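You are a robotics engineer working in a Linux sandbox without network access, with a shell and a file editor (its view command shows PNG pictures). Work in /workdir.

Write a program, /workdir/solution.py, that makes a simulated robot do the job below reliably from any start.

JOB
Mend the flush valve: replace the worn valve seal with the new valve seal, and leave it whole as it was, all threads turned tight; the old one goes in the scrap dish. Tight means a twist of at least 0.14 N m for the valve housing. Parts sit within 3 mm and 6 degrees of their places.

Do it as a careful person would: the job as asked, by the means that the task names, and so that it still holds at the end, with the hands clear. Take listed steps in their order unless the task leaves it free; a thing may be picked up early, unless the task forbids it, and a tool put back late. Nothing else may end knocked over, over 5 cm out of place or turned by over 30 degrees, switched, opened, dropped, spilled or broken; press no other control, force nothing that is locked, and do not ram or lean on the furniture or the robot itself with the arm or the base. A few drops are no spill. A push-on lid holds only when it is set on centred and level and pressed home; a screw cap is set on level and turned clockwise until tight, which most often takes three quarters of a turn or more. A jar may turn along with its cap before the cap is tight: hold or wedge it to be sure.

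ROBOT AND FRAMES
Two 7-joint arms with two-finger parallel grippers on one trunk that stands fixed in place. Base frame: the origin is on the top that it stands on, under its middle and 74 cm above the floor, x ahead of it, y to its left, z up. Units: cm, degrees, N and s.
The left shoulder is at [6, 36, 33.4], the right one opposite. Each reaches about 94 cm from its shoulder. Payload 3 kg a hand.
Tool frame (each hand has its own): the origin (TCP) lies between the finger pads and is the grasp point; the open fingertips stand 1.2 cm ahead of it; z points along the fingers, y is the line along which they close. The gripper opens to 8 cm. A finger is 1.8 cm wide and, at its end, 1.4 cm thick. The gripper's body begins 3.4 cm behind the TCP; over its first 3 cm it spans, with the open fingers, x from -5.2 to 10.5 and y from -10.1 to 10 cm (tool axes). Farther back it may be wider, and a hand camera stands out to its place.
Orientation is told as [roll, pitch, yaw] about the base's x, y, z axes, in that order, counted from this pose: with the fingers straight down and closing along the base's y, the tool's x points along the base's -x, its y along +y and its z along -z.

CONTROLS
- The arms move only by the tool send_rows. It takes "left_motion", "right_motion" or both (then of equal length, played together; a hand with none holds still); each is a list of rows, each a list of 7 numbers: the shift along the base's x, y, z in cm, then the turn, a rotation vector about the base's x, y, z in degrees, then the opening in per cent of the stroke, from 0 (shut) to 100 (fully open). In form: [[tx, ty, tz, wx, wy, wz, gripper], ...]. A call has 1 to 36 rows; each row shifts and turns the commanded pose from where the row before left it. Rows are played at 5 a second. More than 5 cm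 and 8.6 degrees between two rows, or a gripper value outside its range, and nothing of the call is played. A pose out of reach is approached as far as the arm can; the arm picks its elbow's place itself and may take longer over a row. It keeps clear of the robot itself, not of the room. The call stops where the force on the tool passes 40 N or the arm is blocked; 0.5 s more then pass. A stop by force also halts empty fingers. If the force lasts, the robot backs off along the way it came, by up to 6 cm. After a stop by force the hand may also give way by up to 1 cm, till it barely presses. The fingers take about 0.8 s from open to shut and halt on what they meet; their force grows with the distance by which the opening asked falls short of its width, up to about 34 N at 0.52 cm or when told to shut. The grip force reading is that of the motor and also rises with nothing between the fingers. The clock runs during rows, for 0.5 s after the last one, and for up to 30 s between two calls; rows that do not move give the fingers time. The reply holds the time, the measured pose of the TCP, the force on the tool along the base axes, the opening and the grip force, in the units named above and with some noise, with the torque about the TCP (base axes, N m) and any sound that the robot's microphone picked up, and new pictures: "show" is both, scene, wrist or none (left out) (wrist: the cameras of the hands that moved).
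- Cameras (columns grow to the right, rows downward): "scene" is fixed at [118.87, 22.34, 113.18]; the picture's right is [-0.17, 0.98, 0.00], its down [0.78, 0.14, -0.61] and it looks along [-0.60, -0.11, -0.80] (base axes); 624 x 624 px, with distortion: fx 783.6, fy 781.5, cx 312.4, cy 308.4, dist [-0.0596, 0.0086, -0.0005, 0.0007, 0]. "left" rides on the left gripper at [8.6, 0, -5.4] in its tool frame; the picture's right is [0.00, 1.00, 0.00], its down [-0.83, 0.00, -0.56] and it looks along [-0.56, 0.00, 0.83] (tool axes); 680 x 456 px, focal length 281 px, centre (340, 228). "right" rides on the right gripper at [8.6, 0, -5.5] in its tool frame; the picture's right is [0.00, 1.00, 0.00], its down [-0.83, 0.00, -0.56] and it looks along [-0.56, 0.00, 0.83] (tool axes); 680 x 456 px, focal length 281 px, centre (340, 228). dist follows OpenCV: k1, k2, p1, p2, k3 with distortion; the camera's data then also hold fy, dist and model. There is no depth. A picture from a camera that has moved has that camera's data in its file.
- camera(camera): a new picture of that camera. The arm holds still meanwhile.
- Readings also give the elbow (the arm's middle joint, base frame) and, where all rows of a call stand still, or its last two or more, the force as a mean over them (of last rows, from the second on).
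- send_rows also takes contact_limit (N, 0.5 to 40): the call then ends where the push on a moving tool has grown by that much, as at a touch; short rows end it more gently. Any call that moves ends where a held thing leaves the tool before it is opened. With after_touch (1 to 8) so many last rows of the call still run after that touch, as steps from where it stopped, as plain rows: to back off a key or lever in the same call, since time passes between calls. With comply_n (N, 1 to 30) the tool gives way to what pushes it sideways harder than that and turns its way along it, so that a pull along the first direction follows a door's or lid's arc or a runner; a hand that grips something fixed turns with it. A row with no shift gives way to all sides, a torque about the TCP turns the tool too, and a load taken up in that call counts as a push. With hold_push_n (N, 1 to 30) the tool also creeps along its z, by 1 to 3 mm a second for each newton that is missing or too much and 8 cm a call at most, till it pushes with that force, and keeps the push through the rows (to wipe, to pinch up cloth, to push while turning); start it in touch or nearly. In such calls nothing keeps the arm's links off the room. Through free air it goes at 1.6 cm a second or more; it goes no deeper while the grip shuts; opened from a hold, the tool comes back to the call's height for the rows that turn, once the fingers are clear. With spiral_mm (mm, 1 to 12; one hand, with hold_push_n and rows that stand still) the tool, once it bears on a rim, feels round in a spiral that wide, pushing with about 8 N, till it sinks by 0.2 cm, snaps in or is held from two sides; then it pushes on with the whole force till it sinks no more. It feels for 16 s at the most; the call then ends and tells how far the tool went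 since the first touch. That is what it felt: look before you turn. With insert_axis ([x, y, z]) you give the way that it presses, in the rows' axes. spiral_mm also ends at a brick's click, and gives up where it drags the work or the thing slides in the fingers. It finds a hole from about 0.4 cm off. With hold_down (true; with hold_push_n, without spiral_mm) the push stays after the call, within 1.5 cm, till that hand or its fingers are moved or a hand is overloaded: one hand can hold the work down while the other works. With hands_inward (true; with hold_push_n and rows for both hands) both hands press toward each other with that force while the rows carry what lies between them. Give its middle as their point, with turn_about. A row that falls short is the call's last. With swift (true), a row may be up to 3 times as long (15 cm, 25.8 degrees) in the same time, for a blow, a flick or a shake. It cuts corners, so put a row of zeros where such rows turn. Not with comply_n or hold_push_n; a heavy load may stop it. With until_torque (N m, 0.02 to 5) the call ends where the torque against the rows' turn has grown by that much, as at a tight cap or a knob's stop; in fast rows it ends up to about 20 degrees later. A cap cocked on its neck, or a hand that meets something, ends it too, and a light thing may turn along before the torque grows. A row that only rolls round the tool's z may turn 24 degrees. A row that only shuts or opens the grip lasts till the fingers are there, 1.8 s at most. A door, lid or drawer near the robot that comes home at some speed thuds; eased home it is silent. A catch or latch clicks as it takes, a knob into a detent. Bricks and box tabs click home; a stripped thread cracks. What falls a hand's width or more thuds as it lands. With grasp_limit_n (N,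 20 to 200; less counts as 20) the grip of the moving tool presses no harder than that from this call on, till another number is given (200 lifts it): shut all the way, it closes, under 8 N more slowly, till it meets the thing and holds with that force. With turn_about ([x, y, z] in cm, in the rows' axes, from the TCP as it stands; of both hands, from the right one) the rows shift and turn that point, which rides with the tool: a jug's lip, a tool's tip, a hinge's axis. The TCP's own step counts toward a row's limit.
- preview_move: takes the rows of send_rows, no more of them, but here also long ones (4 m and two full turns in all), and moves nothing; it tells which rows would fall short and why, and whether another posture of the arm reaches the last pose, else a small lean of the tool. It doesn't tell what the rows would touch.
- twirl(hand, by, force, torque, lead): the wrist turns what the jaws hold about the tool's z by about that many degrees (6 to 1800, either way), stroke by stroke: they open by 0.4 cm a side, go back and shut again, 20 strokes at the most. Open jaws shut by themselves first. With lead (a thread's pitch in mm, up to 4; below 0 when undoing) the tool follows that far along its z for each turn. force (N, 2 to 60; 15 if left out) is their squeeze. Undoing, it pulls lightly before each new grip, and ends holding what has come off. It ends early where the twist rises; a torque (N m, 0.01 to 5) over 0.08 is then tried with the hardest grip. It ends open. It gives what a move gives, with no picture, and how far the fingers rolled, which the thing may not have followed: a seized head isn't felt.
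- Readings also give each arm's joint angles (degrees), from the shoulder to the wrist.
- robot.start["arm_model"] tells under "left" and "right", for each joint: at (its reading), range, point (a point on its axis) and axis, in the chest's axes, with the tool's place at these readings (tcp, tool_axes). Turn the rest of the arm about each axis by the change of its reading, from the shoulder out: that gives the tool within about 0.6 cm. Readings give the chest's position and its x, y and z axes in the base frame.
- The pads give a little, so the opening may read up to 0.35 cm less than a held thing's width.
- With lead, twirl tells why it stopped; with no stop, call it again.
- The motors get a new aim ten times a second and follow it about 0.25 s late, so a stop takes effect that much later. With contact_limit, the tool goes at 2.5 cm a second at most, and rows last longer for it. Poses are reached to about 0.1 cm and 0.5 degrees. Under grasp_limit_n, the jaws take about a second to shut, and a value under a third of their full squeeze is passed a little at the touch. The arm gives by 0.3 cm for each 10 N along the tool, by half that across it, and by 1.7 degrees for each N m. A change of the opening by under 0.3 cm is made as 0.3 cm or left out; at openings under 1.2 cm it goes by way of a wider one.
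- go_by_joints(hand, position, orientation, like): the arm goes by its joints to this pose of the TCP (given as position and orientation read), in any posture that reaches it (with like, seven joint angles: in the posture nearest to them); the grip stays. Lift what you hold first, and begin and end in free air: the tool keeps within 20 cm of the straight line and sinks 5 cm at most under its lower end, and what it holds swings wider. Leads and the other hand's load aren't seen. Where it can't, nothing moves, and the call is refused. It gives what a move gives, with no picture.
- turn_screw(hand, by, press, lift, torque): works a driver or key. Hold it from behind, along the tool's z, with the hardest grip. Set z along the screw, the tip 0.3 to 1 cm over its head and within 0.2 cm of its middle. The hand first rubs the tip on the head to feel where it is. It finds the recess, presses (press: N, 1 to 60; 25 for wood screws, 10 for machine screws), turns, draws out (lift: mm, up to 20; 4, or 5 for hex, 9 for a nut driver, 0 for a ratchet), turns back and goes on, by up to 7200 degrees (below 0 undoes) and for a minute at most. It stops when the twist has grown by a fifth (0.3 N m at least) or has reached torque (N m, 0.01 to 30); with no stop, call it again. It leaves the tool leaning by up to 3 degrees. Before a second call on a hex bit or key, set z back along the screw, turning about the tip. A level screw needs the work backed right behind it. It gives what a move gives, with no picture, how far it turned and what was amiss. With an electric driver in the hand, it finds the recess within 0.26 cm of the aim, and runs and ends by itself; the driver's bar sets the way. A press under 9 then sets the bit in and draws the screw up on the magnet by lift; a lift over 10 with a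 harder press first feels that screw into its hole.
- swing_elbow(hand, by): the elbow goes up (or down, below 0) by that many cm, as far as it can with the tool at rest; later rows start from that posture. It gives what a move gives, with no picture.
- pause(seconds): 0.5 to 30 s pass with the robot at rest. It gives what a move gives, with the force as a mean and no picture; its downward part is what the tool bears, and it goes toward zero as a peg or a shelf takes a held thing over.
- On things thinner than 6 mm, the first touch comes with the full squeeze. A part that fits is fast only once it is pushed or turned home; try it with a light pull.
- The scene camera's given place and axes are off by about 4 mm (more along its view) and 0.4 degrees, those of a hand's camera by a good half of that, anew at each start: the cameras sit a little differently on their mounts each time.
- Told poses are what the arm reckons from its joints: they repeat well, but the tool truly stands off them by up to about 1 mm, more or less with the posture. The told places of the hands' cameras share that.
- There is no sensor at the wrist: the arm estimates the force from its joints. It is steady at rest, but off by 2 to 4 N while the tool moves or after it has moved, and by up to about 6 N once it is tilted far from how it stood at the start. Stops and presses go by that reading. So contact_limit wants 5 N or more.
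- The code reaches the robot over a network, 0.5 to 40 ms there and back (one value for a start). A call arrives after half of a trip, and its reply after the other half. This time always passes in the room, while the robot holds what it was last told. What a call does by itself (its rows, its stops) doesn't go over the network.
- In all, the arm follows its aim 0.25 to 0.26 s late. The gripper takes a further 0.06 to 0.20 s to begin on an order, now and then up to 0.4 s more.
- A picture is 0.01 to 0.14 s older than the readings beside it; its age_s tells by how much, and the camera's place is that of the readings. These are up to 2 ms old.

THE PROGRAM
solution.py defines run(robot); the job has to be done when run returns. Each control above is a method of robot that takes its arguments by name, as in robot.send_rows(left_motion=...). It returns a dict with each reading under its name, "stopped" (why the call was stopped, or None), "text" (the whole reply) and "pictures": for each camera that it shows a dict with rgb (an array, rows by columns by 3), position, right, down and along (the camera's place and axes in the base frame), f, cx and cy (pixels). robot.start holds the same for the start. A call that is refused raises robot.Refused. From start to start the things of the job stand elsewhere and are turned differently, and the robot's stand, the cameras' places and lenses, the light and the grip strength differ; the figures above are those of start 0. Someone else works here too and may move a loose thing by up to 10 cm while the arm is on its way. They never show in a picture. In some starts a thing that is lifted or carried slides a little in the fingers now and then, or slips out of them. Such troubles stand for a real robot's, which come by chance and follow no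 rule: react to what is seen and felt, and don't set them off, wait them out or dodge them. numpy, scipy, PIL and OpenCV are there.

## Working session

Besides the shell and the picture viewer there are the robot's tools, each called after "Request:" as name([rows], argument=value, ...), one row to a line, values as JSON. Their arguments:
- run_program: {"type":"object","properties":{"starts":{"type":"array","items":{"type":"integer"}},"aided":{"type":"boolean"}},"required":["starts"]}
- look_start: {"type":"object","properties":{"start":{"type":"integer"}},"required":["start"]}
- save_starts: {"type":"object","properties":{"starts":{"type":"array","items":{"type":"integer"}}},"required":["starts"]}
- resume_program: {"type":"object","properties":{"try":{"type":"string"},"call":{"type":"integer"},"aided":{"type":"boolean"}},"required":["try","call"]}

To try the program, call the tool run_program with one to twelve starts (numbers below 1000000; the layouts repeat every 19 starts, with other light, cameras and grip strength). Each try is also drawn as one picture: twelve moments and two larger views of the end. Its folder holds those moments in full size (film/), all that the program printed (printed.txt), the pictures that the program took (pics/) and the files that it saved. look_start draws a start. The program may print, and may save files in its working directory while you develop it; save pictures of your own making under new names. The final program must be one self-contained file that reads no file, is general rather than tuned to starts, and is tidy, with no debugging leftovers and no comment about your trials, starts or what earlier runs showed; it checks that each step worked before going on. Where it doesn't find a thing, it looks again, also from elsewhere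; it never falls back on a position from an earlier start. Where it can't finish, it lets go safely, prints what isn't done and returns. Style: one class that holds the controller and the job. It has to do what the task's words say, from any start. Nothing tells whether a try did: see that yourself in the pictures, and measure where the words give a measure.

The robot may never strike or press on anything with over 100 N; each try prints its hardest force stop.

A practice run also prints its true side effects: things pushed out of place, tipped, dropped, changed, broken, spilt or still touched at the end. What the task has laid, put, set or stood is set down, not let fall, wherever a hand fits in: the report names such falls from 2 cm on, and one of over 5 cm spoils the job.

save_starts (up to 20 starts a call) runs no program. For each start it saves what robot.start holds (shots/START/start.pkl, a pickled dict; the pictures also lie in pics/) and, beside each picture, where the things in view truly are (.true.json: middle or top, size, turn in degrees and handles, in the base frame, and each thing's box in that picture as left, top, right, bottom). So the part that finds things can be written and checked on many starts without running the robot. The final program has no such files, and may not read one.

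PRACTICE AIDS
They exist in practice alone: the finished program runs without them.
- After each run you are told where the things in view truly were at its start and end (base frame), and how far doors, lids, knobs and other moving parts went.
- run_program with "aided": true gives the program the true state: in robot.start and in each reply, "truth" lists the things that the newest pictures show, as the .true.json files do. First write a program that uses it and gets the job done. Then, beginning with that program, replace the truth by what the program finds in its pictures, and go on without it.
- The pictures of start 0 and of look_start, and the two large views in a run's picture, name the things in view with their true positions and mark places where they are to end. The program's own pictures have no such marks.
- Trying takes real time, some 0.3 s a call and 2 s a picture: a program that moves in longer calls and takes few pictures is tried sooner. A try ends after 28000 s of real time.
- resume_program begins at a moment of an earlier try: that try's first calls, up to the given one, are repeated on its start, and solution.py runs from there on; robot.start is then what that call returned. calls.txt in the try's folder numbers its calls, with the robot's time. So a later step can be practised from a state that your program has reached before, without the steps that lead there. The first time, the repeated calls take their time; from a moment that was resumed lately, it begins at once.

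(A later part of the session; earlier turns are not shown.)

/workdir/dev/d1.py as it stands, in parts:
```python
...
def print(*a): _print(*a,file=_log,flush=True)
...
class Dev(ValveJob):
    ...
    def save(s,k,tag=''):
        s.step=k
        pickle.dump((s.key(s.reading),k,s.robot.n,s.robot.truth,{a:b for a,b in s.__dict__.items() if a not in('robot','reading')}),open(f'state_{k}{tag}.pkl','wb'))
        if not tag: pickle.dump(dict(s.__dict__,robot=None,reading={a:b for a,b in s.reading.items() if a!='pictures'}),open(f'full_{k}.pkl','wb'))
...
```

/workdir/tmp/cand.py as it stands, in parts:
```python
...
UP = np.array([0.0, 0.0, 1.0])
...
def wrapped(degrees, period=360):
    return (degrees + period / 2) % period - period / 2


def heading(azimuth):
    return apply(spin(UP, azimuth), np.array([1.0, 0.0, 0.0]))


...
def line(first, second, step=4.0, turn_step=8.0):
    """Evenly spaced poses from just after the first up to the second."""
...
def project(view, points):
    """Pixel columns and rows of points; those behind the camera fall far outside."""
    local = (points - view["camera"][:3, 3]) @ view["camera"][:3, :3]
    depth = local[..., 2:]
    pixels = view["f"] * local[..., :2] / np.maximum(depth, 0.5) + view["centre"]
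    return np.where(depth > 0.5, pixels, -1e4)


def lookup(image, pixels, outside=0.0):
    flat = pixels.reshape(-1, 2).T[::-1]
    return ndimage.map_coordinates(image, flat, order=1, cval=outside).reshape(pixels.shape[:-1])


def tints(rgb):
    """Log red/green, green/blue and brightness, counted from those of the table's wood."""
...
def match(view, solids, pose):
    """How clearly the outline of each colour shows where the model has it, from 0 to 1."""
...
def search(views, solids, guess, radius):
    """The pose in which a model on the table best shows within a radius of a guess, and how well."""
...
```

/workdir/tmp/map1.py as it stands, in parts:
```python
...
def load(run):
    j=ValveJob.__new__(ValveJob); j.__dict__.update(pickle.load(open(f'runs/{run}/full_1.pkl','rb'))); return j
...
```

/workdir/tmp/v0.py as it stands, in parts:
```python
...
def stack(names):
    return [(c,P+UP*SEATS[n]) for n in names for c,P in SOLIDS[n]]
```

View /workdir/tmp/m.png

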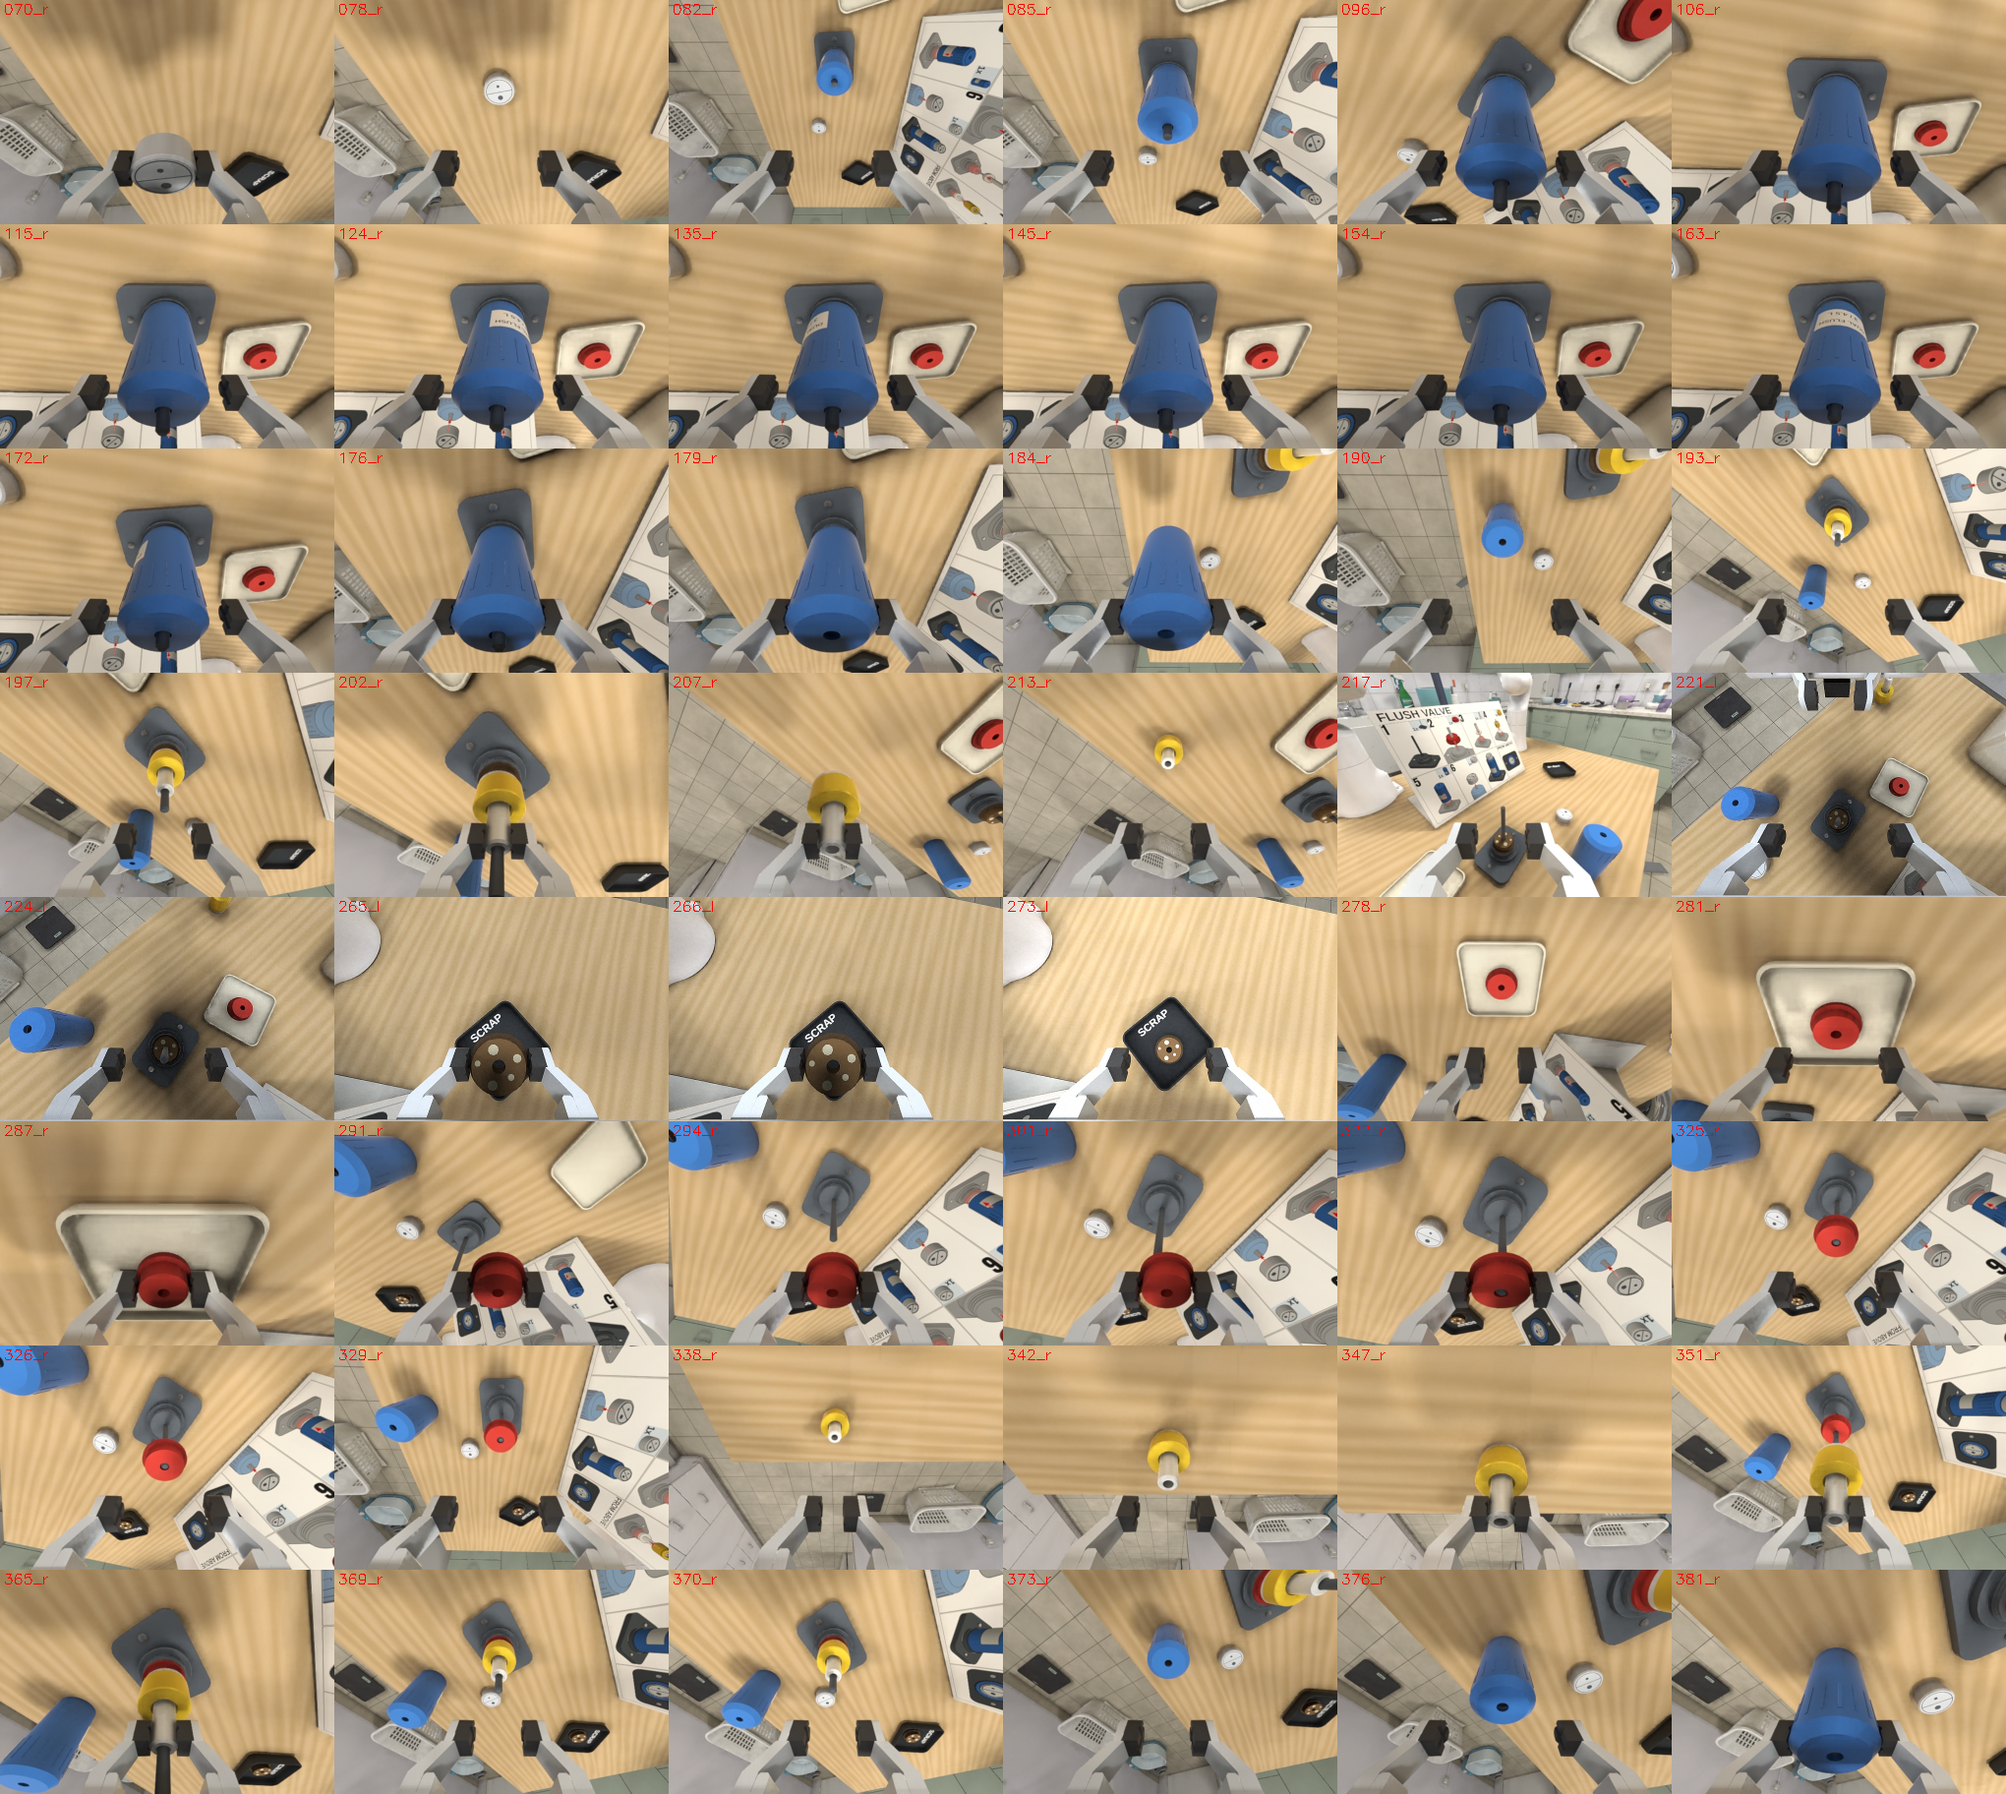

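```bash
cd /workdir; ls -d runs/*/log.txt | wc -l; grep -c "stroke" runs/*/log.txt | grep -v ":0" | tail -40; f=$(grep -l "stroke" runs/*/log.txt | tail -1); grep -n "stroke\|STEP\|spot#.* valve" $f | sed -n 1,70p | cut -c1-200
```

```text
77
runs/031_start0/log.txt:18
runs/031_start1/log.txt:9
runs/031_start14/log.txt:9
runs/031_start4/log.txt:18
runs/031_start7/log.txt:9
runs/032_start1/log.txt:18
runs/032_start14/log.txt:18
runs/032_start15/log.txt:18
runs/032_start2/log.txt:9
runs/032_start7/log.txt:9
runs/033_start21/log.txt:18
runs/033_start22/log.txt:18
runs/033_start24/log.txt:9
runs/033_start27/log.txt:18
runs/033_start28/log.txt:18
runs/033_start30/log.txt:9
runs/033_start31/log.txt:18
runs/033_start37/log.txt:9
runs/038_start24/log.txt:18
runs/038_start37/log.txt:18
runs/038_start38/log.txt:19
runs/038_start39/log.txt:18
runs/038_start41/log.txt:18
runs/038_start44/log.txt:18
runs/038_start45/log.txt:18
runs/038_start48/log.txt:18
runs/038_start51/log.txt:9
runs/038_start54/log.txt:18
runs/038_start55/log.txt:18
runs/049_start62/log.txt:18
runs/049_start65/log.txt:18
runs/049_start75/log.txt:18
runs/051_start79/log.txt:21
runs/058_start108/log.txt:18
runs/058_start110/log.txt:9
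runs/058_start111/log.txt:18
1:STEP 0 look over the table call 0 t 0.0
13:  spot#26 valve 55 [ 49.78 -15.34   0.  ] 46.5 err [-0.02 -0.04  0.  ] yaw 46.0 tilt 0
16:STEP 1 pull the button off call 26 t 37.9
18:  spot#29 valve 2 [ 49.63 -15.06   0.  ] 46.0 err [-0.17  0.24  0.  ] yaw 46.0 tilt 0
21:  spot#33 valve 2 [ 49.89 -15.2    0.  ] 45.9 err [0.09 0.1  0.  ] yaw 46.0 tilt 0
29:  spot#41 valve 2 [ 49.97 -15.15   0.  ] 45.8 err [0.07 0.15 0.  ] yaw 46.0 tilt 0
38:  spot#50 valve 2 [ 49.95 -15.2    0.  ] 45.6 err [0.05 0.1  0.  ] yaw 45.0 tilt 0
50:STEP 2 unscrew the housing call 63 t 105.7
52:  spot#66 valve 2 [ 49.95 -15.19   0.  ] 46.0 err [0.05 0.11 0.  ] yaw 45.0 tilt 0
55:  spot#69 valve 2 [ 49.98 -15.2    0.  ] 46.0 err [0.08 0.1  0.  ] yaw 45.0 tilt 0
66:  spot#80 valve 2 [ 49.96 -15.17   0.  ] 45.9 err [0.06 0.03 0.  ] yaw 46.0 tilt 0
67:  stroke 40 24 along -0.1 screwed 680 housing (array([ 49.9, -15.2,   2.2]), 85.0, 0)
75:  spot#88 valve 2 [ 49.97 -15.13   0.  ] 46.1 err [-0.03  0.07  0.  ] yaw 46.0 tilt 0
76:  stroke 96.0 8 along 0.2 screwed 584 housing (array([ 50. , -15.2,   2.3]), -179.0, 0)
85:  spot#97 valve 2 [ 49.86 -15.19   0.  ] 46.2 err [-0.04  0.11  0.  ] yaw 46.0 tilt 0
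86:  stroke 96.0 8 along 0.2 screwed 488 housing (array([ 49.9, -15.3,   2.4]), -83.0, 0)
94:  spot#105 valve 2 [ 49.94 -15.27   0.  ] 46.7 err [-0.06  0.13  0.  ] yaw 47.0 tilt 0
95:  stroke 96.0 8 along 0.5 screwed 393 housing (array([ 50. , -15.4,   2.5]), 13.0, 0)
103:  spot#113 valve 2 [ 49.89 -15.47   0.  ] 47.4 err [-0.11  0.13  0.  ] yaw 48.0 tilt 0
104:  stroke 96.0 8 along 0.7 screwed 297 housing (array([ 50. , -15.6,   2.6]), 109.0, 0)
113:  spot#122 valve 2 [ 50.22 -15.09   0.  ] 50.4 err [-0.08  0.11  0.  ] yaw 51.0 tilt 0
114:  stroke 96.0 8 along 3.0 screwed 204 housing (array([ 50.3, -15.2,   2.6]), -155.0, 0)
123:  spot#131 valve 2 [ 49.68 -15.15   0.  ] 51.6 err [-0.02  0.05  0.  ] yaw 52.0 tilt 0
124:  stroke 96.0 8 along 1.2 screwed 110 housing (array([ 49.7, -15.2,   2.7]), -59.0, 0)
132:  spot#139 valve 2 [ 49.91 -15.28   0.  ] 52.2 err [-0.09  0.12  0.  ] yaw 52.0 tilt 0
133:  stroke 96.0 8 along 0.6 screwed 14 housing (array([ 50. , -15.4,   2.8]), 37.0, 0)
142:  spot#148 valve 2 [ 50.06 -15.26   0.  ] 53.8 err [-0.04  0.04  0.  ] yaw 54.0 tilt 0
143:  stroke 96.0 8 along 1.6 screwed -80 housing (array([ 50.1, -15.3,   2.8]), 133.0, 0)
158:STEP 3 lift the plunger off call 164 t 243.9
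160:  spot#167 valve 2 [ 49.98 -15.28   0.  ] 54.5 err [-0.02  0.02  0.  ] yaw 54.0 tilt 0
163:  spot#170 valve 2 [ 50.02 -15.25   0.  ] 54.4 err [0.02 0.05 0.  ] yaw 54.0 tilt 0
178:STEP 4 pull the worn seal off call 185 t 274.3
181:  spot#190 valve 2 [ 49.64 -15.01   0.  ] 54.0 err [-0.36  0.29  0.  ] yaw 54.0 tilt 0
183:  spot#193 valve 2 [ 49.99 -15.34   0.  ] 54.3 err [-0.01 -0.04  0.  ] yaw 54.0 tilt 0
186:  spot#196 valve 2 [ 49.99 -15.33   0.  ] 54.1 err [-0.01 -0.03  0.  ] yaw 54.0 tilt 0
218:STEP 5 lay the worn seal in the scrap dish call 227 t 360.7
230:STEP 6 put the new seal on call 239 t 377.4
245:  spot#256 valve 2 [ 50.08 -15.42   0.  ] 62.6 err [-0.02  0.08  0.  ] yaw 63.0 tilt 0
253:  spot#263 valve 2 [ 50.1 -15.4   0. ] 62.7 err [0.  0.1 0. ] yaw 63.0 tilt 0
273:  spot#282 valve 2 [ 50.29 -15.4    0.  ] 62.5 err [-0.01  0.1   0.  ] yaw 62.0 tilt 0
276:  spot#285 valve 2 [ 50.26 -15.41   0.  ] 62.6 err [-0.04  0.09  0.  ] yaw 62.0 tilt 0
278:  spot#289 valve 2 [ 50.2  -15.41   0.  ] 62.6 err [-0.1   0.09  0.  ] yaw 62.0 tilt 0
285:STEP 7 push the seal home with the plunger call 295 t 452.0
299:  spot#310 valve 2 [ 50.37 -15.43   0.  ] 62.2 err [-0.03  0.07  0.  ] yaw 62.0 tilt 0
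312:  spot#323 valve 2 [ 50.4 -15.4   0. ] 62.3 err [-0.   0.1  0. ] yaw 62.0 tilt 0
313:STEP 8 set the housing on call 324 t 491.2
328:  spot#341 valve 2 [ 50.42 -15.44   0.  ] 62.0 err [0.02 0.06 0.  ] yaw 62.0 tilt 0
338:  spot#351 valve 2 [ 50.16 -15.6    0.  ] 62.4 err [ 0.06 -0.    0.  ] yaw 62.0 tilt 0
339:STEP 9 turn the housing tight call 352 t 537.0
341:  spot#355 valve 2 [ 50.15 -15.55   0.  ] 62.8 err [0.05 0.05 0.  ] yaw 62.0 tilt 0
344:  spot#358 valve 2 [ 50.15 -15.57   0.  ] 62.7 err [0.05 0.03 0.  ] yaw 62.0 tilt 0
359:  spot#373 valve 2 [ 50.14 -15.61   0.  ] 62.3 err [ 0.04 -0.01  0.  ] yaw 62.0 tilt 0
360:  stroke -96.0 22 along -0.4 screwed 96 housing (array([ 50.1, -15.6,   2.7]), -35.0, 0)
370:  spot#383 valve 2 [ 50.11 -15.59   0.  ] 62.3 err [0.01 0.01 0.  ] yaw 62.0 tilt 0
371:  stroke -96.0 22 along -0.0 screwed 192 housing (array([ 50.1, -15.6,   2.7]), -131.0, 0)
381:  spot#393 valve 2 [ 50.21 -15.53   0.  ] 63.6 err [ 0.01 -0.03  0.  ] yaw 63.0 tilt 0
382:  stroke -96.0 22 along 1.3 screwed 289 housing (array([ 50.2, -15.5,   2.6]), 134.0, 0)
392:  spot#403 valve 2 [ 50.17 -15.59   0.  ] 63.4 err [-0.03  0.01  0.  ] yaw 63.0 tilt 0
393:  stroke -96.0 22 along -0.2 screwed 385 housing (array([ 50.2, -15.6,   2.5]), 38.0, 0)
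403:  spot#413 valve 2 [ 50.14 -15.65   0.  ] 64.4 err [0.04 0.05 0.  ] yaw 64.0 tilt 0
404:  stroke -96.0 22 along 1.0 screwed 482 housing (array([ 50.1, -15.7,   2.4]), -58.0, 0)
414:  spot#423 valve 2 [ 50.13 -15.61   0.  ] 64.5 err [ 0.03 -0.01  0.  ] yaw 64.0 tilt 0
415:  stroke -96.0 22 along 0.1 screwed 578 housing (array([ 50.1, -15.6,   2.3]), -154.0, 0)
424:  spot#432 valve 2 [ 50.16 -15.63   0.  ] 64.5 err [ 0.06 -0.03  0.  ] yaw 64.0 tilt 0
425:  stroke -96.0 22 along 0.0 screwed 674 housing (array([ 50.1, -15.6,   2.3]), 110.0, 0)
434:  spot#441 valve 2 [ 50.18 -15.67   0.  ] 63.7 err [-0.02  0.03  0.  ] yaw 64.0 tilt 0
435:  stroke -36.19081819435769 22 along -0.8 screwed 709 housing (array([ 50.2, -15.7,   2.2]), 74.0, 0)
445:  spot#451 valve 2 [ 50.14 -15.63   0.  ] 46.3 err [-0.06  0.07  0.  ] yaw 46.0 tilt 0
446:  stroke -30.0 22 along -17.4 screwed 722 housing (array([ 50.2, -15.7,   2.2]), 45.0, 0)
448:STEP 10 press the button on call 452 t 677.7
```

```bash
cd /workdir && cat src/g_hand.py; cat src/b_init.py
```

```text
    # ------------------------------------------------------------------ handling

    def hover(self, name, plan):
        """Bring a hand over a thing by a plan, which is made anew while the thing is found moved."""
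        for _ in range(8):
            option = plan()
            if option is None:
                break
            self.rest(OTHER[option["hand"]])
            if self.gets_to(option) and self.look(option["hand"], name) < 1.2:
                return option
        raise RuntimeError(f"no hand gets to work at the {name}")

    def expect(self, hand, kind):
        """See by the opening that the fingers are shut on a thing of this kind."""
        if kind == "button" and self.width(hand) < 1:
            self.lose(hand, kind)
        if abs(self.width(hand) - GRIPS[kind][1]) > (0.65 if "seal" in kind else 0.4):
            raise RuntimeError(f"the {hand} hand has missed the {kind}")

    def close_on(self, hand, kind):
        self.jaws(hand, 0)
        self.expect(hand, kind)

    def come_close(self, option, name, kind, seat=0.0):
        """Bring the open hand down to just over a thing, or over a part that sits that high on it."""
        hand, (_, width, height) = option["hand"], GRIPS[kind]
        self.jaws(hand, width + 2.2)
        over = max(self.place(name)[2] + seat + height, ROD_TIP * (name == "valve")) + 3
        self.move(hand, lifted_to(grip_pose(kind, self.place(name), *stance(option["path"][0])), over), 2)

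    def grasp(self, option, name, kind, seat=0.0):
        """Come down on a thing, or on a part that sits that high on it, and grip it."""
        hand, width = option["hand"], GRIPS[kind][1]
        self.come_close(option, name, kind, seat)
        self.confirm(hand, name)
        goal = grip_pose(kind, self.place(name) + UP * seat, *stance(option["path"][0]))
        self.move(hand, lifted_to(goal, self.aim[hand][2, 3] - 1), 1)
        self.creep(hand, shifted(goal, UP * 0.6))
        self.feel(hand, goal, 7, 0.2)
        self.jaws(hand, 0)
        for _ in range(3):
            if self.width(hand) > width + 0.55:  # the fingertips have caught what it sits on
                self.jaws(hand, width + 2.2)
                self.nudge(hand, 0.15)
                self.jaws(hand, 0)
        self.expect(hand, kind)

    def take(self, hand, name, pose):
        """Note that the hand has a thing, which stands in this pose, between its fingers."""
        upright = -1 if name in self.tilts else 0.93 if name == "valve" else 0.7  # the least cosine of its tilt
        self.loads[hand] = dict(name=name, grip=np.linalg.inv(self.pose(hand)) @ pose, upright=upright,
                                width=self.width(hand), seen=None, slide=np.zeros(3))
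        if name not in ("valve", "worn seal"):
            self.learn_load(self.snap(hand))

    def pick(self, name, plan):
        """Lift a loose thing; tells with which hand."""
        option = self.hover(name, plan)
        hand = option["hand"]
        self.grasp(option, name, self.grip_kind(name))
        self.take(hand, name, self.things[name])
        seen = self.pose(hand) @ self.loads[hand]["grip"]
        rolled = (seen - self.things[name])[:3, 3]
        if np.linalg.norm(rolled) > 0.3:  # it has rolled off the middle of the pads as they shut
            self.let_go(hand)
            self.move(hand, shifted(self.aim[hand], rolled), 0.3)
            self.close_on(hand, self.grip_kind(name))
            self.take(hand, name, seen)
        del self.things[name]
        self.move(hand, shifted(self.aim[hand], UP * 12), 2)
        return hand

    def fetch(self, part, plan):
        """Have a part in a hand; one that lies where the plan finds no way is first moved."""
        if not self.carrying(part) and plan() is None:
            self.park(self.pick(part, lambda: self.lift_option(part)))
        return self.carrying(part) or self.pick(part, plan)

    def carrying(self, name):
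        return next((hand for hand in HANDS if self.loads[hand] and self.loads[hand]["name"] == name), None)

    def put_options(self, hand, target, turns=AZIMUTHS, lift=12, skip=()):
        """Ways for the hand to bring what it carries down to the target, turned by any of these."""
        to_tool = np.linalg.inv(self.loads[hand]["grip"])
        paths = [down_to(turned(target, turn) @ to_tool, lift) for turn in turns]
        return self.either_hand(paths, (hand,), skip=skip)

    def tool_over(self, hand, foot):
        """The hand's pose that has its load upright on this place, turned as it is now."""
        grip = self.loads[hand]["grip"]
        return make_pose(foot, spin(UP, yaw_of(self.aim[hand] @ grip))) @ np.linalg.inv(grip)

    def let_go(self, hand):
        self.bear(hand, 0)
        self.jaws(hand, max(self.width(hand), GRIPS[self.loads[hand]["name"]][1]) + 1.6)
        self.loads[hand] = None
        self.aim[hand] = self.pose(hand)

    def set_down(self, hand, foot):
        """Stand what the hand carries on the place below it, and see that it stands."""
        load = self.loads[hand]
        self.check_load(self.snap(hand))
        goal = self.tool_over(hand, foot)
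        self.move(hand, shifted(goal, UP * 3), 2)
        if not (self.feel(hand, shifted(goal, UP), 8, 0.45) or self.feel(hand, shifted(goal, -2 * UP), 5)):
            raise RuntimeError(f"nothing bears the {load['name']}")
        self.things[load["name"]] = make_pose(foot, spin(UP, yaw_of(self.pose(hand) @ load["grip"])))
        self.let_go(hand)
        self.move(hand, shifted(self.aim[hand], UP * 12), 2)
        self.look(hand, load["name"])

    def park(self, hand):
        """Stand what the hand carries where it is least in the way of what is still to do."""
        name, valve = self.loads[hand]["name"], self.place("valve")
        needed = min(self.elbow_room(valve), 2) - 0.5
        spots = [(self.effort(options[0]) + rank / 20, target, options)
                 for rank, target in enumerate(self.free_spots(name, valve, 13, (hand,))[:70])
                 if (options := self.put_options(hand, target, AZIMUTHS[::2]))]
        rated = []
        for _, target, options in sorted(spots, key=lambda spot: spot[0]):
            self.things[name] = target
            onward = self.onward_option(name)
            spare = min(self.elbow_room(valve), needed) - (3 * max(0.6 - onward["margin"], 0) if onward else 20)
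            spare -= 20 * ("seal" in self.things and self.lift_option("seal") is None)
            del self.things[name]
            rated.append((spare, target, options))
            if spare >= needed:
                break
        if not rated:
            raise RuntimeError(f"there is no place for the {name}")
        _, target, options = max(rated, key=lambda spot: spot[0])
        self.travel(options)
        self.set_down(hand, target[:3, 3])

    def hand_over(self, giver):
        """Pass an upside-down part to the other hand, which takes it by its top; tells how it then sits."""
        taker, load = OTHER[giver], self.loads[giver]
        part = load["grip"] @ tipped(load["name"], 180)
        grips = grip_pose(load["name"], np.zeros(3), yaw_of(np.linalg.inv(part)[:, 1:]) + np.array([0, 180]))
        back, rolls = make_pose(-9 * UP, np.eye(3)), make_pose(0 * UP, spin(UP, (45, -45)))
        meetings = hand_pose(box((38, 52), (-12, 12), (36,))[:, None, None], AZIMUTHS[::2, None], 90) @ rolls
        self.rest(taker)
        for give in self.either_hand([polyline(pose, pose @ back) for pose in meetings.reshape(-1, 4, 4)], (giver,)):
            paths = [polyline(pose @ back, pose) for pose in give["path"][0] @ part @ grips]
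            takes = self.options(taker, paths, self.balls(giver, give["trace"]), close_work=True)
            if takes and self.gets_to(give):
                self.jaws(taker, GRIPS[load["name"]][1] + 2.2)
                grip = grips[self.travel(takes)["number"]]
                self.creep(taker, self.pose(giver) @ part @ grip)
                self.close_on(taker, load["name"])
                self.let_go(giver)
                self.loads[taker] = dict(load, grip=np.linalg.inv(grip), seen=None)
                return taker
        raise RuntimeError(f"the hands cannot meet to turn the {load['name']} over")

    def set_right(self, part):
        """Stand a part that has fallen over on its foot again."""
        def top_first():
            return first(option for option in self.grip_options(part, self.things[part]) if option["number"] == 0)

        if self.tilts[part] == 90:
            hand = self.fetch(part, top_first)
            _, along, lean = LYING[part]
            self.loads[hand].update(grip=np.linalg.inv(hand_pose(UP * along, 0, lean)), seen=None)
            del self.tilts[part]
        elif self.askew(part):  # on the bare table it will settle flat
            if not self.carrying(part):
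                self.clear_round(part)
            hand = self.fetch(part, lambda: self.lift_option(part))
            self.loads[hand]["seen"] = None
            self.tilts.pop(part, None)
        else:
            giver = self.fetch(part, lambda: self.lift_option(part))
            hand = self.hand_over(giver)
            del self.tilts[part]
            self.move(giver, shifted(self.aim[giver], -9 * self.aim[giver][:3, 2]), 1.5)
        self.put_aside(part)
        self.lost.append((hand, part))

    def withdraw(self, hand):
        """Take a hand up and out from between the things, letting go of all but its load."""
        self.aim[hand] = self.pose(hand)
        azimuth, lean = stance(self.aim[hand])
        away = self.things.get("valve", np.eye(4))[:3, 3] - self.aim[hand][:3, 3]
        if not self.loads[hand] and self.opening[hand] == 0:
            self.bear(hand, 0)
            self.jaws(hand, 8 if lean < 70 and np.hypot(*away[:2]) < 3 else self.width(hand) + 1.6)
        if lean > 70 and self.aim[hand][2, 3] < 16:
            back = max(12 - away @ heading(azimuth), 0)
            self.move(hand, shifted(self.aim[hand], -heading(azimuth) * back), 1.5)
        foot = self.aim[hand] @ (self.loads[hand]["grip"] if self.loads[hand] else np.eye(4))
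        if foot[2, 3] < 17:
            self.move(hand, shifted(self.aim[hand], UP * (19 - foot[2, 3])), 1.5)


class ValveJob:
    """The controller of the two arms, and the job that they do."""

    def __init__(self, robot):
        self.robot = robot
        self.reading = dict(robot.start)
        self.arms = {hand: self.read_arm(hand) for hand in HANDS}
        self.aim = {hand: self.pose(hand) for hand in HANDS}
        self.opening = dict.fromkeys(HANDS, 100.0)
        self.idle_force = dict.fromkeys(HANDS, 0.0)
        self.mounts = dict.fromkeys(HANDS, np.eye(4))  # how each camera sits off its told place
        self.loads = dict.fromkeys(HANDS)  # what each hand carries, and how
        self.resting = dict.fromkeys(HANDS)  # the balls of each arm where it waits
        self.lost = []  # hands and what has slipped from them
        self.shunned = []  # hands and poses that they have failed to get to
        self.dice = np.random.default_rng(0)
        self.heard = ""
        self.free_space = np.zeros(MAP_SHAPE) + np.arange(MAP_SHAPE[2]) * MAP_CELL - TALLEST
        self.inland = None  # how far each cell of the table top is from its edge
        self.things = {}  # poses of what stands loose on the table
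        self.tilts = {}  # how far those are tipped that have fallen over
        self.markings = None  # those of the button as it sat on the valve
        self.stack = {name: z for name, z in SEATS.items() if name != "seal"}  # what is on the valve
        self.home = None  # where the valve is to be left
        self.screwed = THREAD  # how far the housing is turned on

    # ------------------------------------------------------------------ readings

    def pose(self, hand):
        turn = Rotation.from_euler("xyz", self.reading[hand + "_orientation"], degrees=True)
        return make_pose(self.reading[hand + "_position"], turn.as_matrix() @ FINGERS_DOWN)

    def joints(self, hand):
        return np.array(self.reading[hand + "_joint angles"])

    def width(self, hand):
        return self.reading[hand + "_gripper_width"]

    def standing(self, hand):
        return self.balls(hand, self.joints(hand))
```

```bash
cd /workdir && cat > tmp/lab1.py <<'E'
import sys,glob,pickle,re; sys.path.insert(0,'tmp')
from cand import *
def stroke_views(run):
    last=None
    for l in open(f'{run}/log.txt'):
        m=re.match(r'\s+spot#(\d+) valve',l)
        if m: last=(int(m.group(1)),l)
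        if l.strip().startswith('stroke'):
            v=pickle.load(open(f'{run}/v{last[0]:03d}.pkl','rb')); v['tint']=tints(v['rgb'])
            pos=np.array(re.search(r'\[(.*?)\]',last[1]).group(1).split(),float)
            t=v['truth']['valve housing']; yield last[0],v,pos,t['yaw'],t['foot_top_z'][0],v['truth']['valve base']['yaw']
if __name__=='__main__':
    ims=[]
    for n,v,pos,yaw,z,by in stroke_views(sys.argv[1]):
        a,h=np.meshgrid(np.arange(0,360,.5),np.arange(10.2,-.2,-.1))
        pts=pos+2.8*heading(a+yaw)+UP*(h+z)[...,None]
        px=project(v,pts); im=np.stack([lookup(v['rgb'][...,c].astype(float),px) for c in range(3)],-1)
        face=((v['camera'][:3,3]-pts)*heading(a+yaw)).sum(-1)>0; im[~face]=0
        ims.append(im.astype(np.uint8)); ims.append(np.full((3,720,3),255,np.uint8))
    k=len(ims)//4*2; cv2.imwrite('tmp/m.png',np.hstack([np.vstack(ims[:k]),np.vstack(ims[k:2*k])])[...,::-1])
E
python tmp/lab1.py runs/058_start108
```

```text
(no output)
```

View /workdir/tmp/m.png

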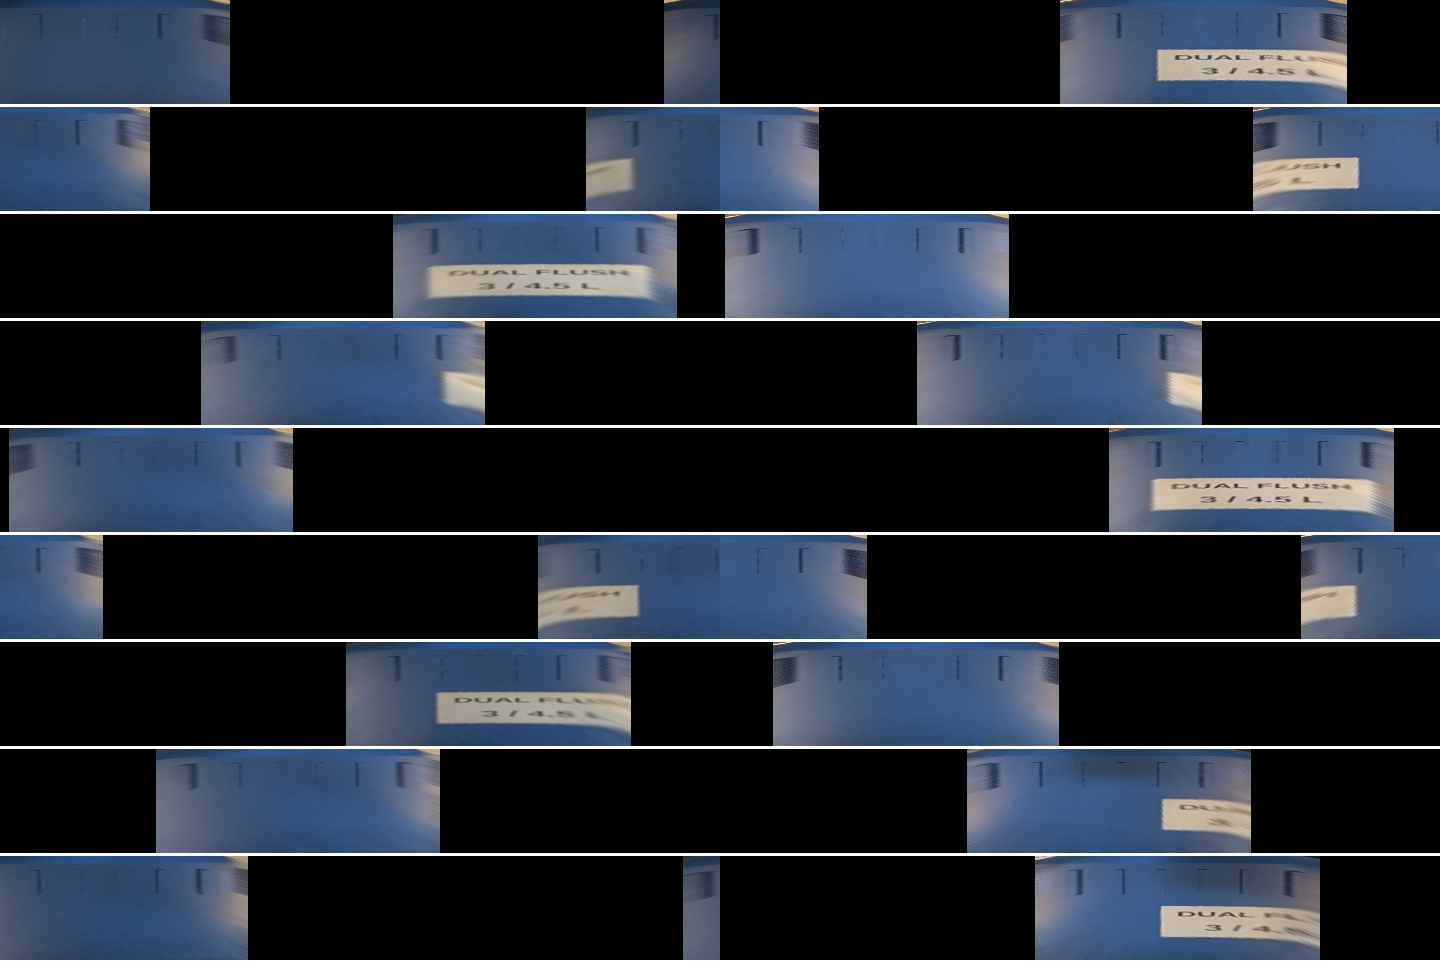

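```bash
cd /workdir && cat > tmp/lab2.py <<'E'
import sys,glob,pickle,re,os; sys.path.insert(0,'tmp')
from cand import *
from lab1 import stroke_views
def edge(view,foot,R):
    towards=view['camera'][:3,3]-foot
    azimuths=np.degrees(np.arctan2(towards[1],towards[0]))+np.arange(-56,56,.5)
    wall=foot+R*heading(azimuths)+UP*np.linspace(2.5,4.8,12)[:,None,None]
    blue=lookup(view['tint'][...,0]+view['tint'][...,1],project(view,wall)).mean(0)
    steps=ndimage.gaussian_filter1d(blue,4,order=1)[12:-12]*10
    i=np.abs(steps).argmax()
    return azimuths[12+i],steps[i],i/2-50
if __name__=='__main__':
  rows=[]
  for f in sorted(glob.glob('runs/0[3-6]*/log.txt')):
    run=os.path.dirname(f)
    if run[5:8]<'033': continue
    try:
        for n,v,pos,yaw,z,by in stroke_views(run):
            rows.append([(lambda e:(wrapped(e[0]-yaw-270),e[1],e[2]))(edge(v,pos+UP*z,R)) for R in (2.8,2.85,2.9)])
    except Exception as e: print(run,repr(e))
  rows=np.array(rows); np.save('tmp/lab.npy',rows); print(rows.shape)
  ims=[]
  for k in range(3):
    im=np.full((600,660,3),255,np.uint8)
    for a,s,o in rows[:,k]:
        e=wrapped(a+50*np.sign(s))
        cv2.circle(im,(int(330+o*6),int(150-np.clip(e,-14,14)*10)),2,(0,0,255) if s>0 else (255,0,0),-1) if abs(s)>.3 else 0
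        cv2.circle(im,(int(330+o*6),int(590-abs(s)*250)),2,(0,150,0) if abs(e)<8 else (0,0,0),-1)
    for y in (100,150,200,590,465,340): cv2.line(im,(0,y),(650,y),(160,160,160),1)
    ims.append(im)
  cv2.imwrite('tmp/m.png',np.hstack(ims))
E
time python tmp/lab2.py
```

```text
(427, 3, 3)
real	0m5.904s
user	0m4.683s
sys	0m0.164s
```

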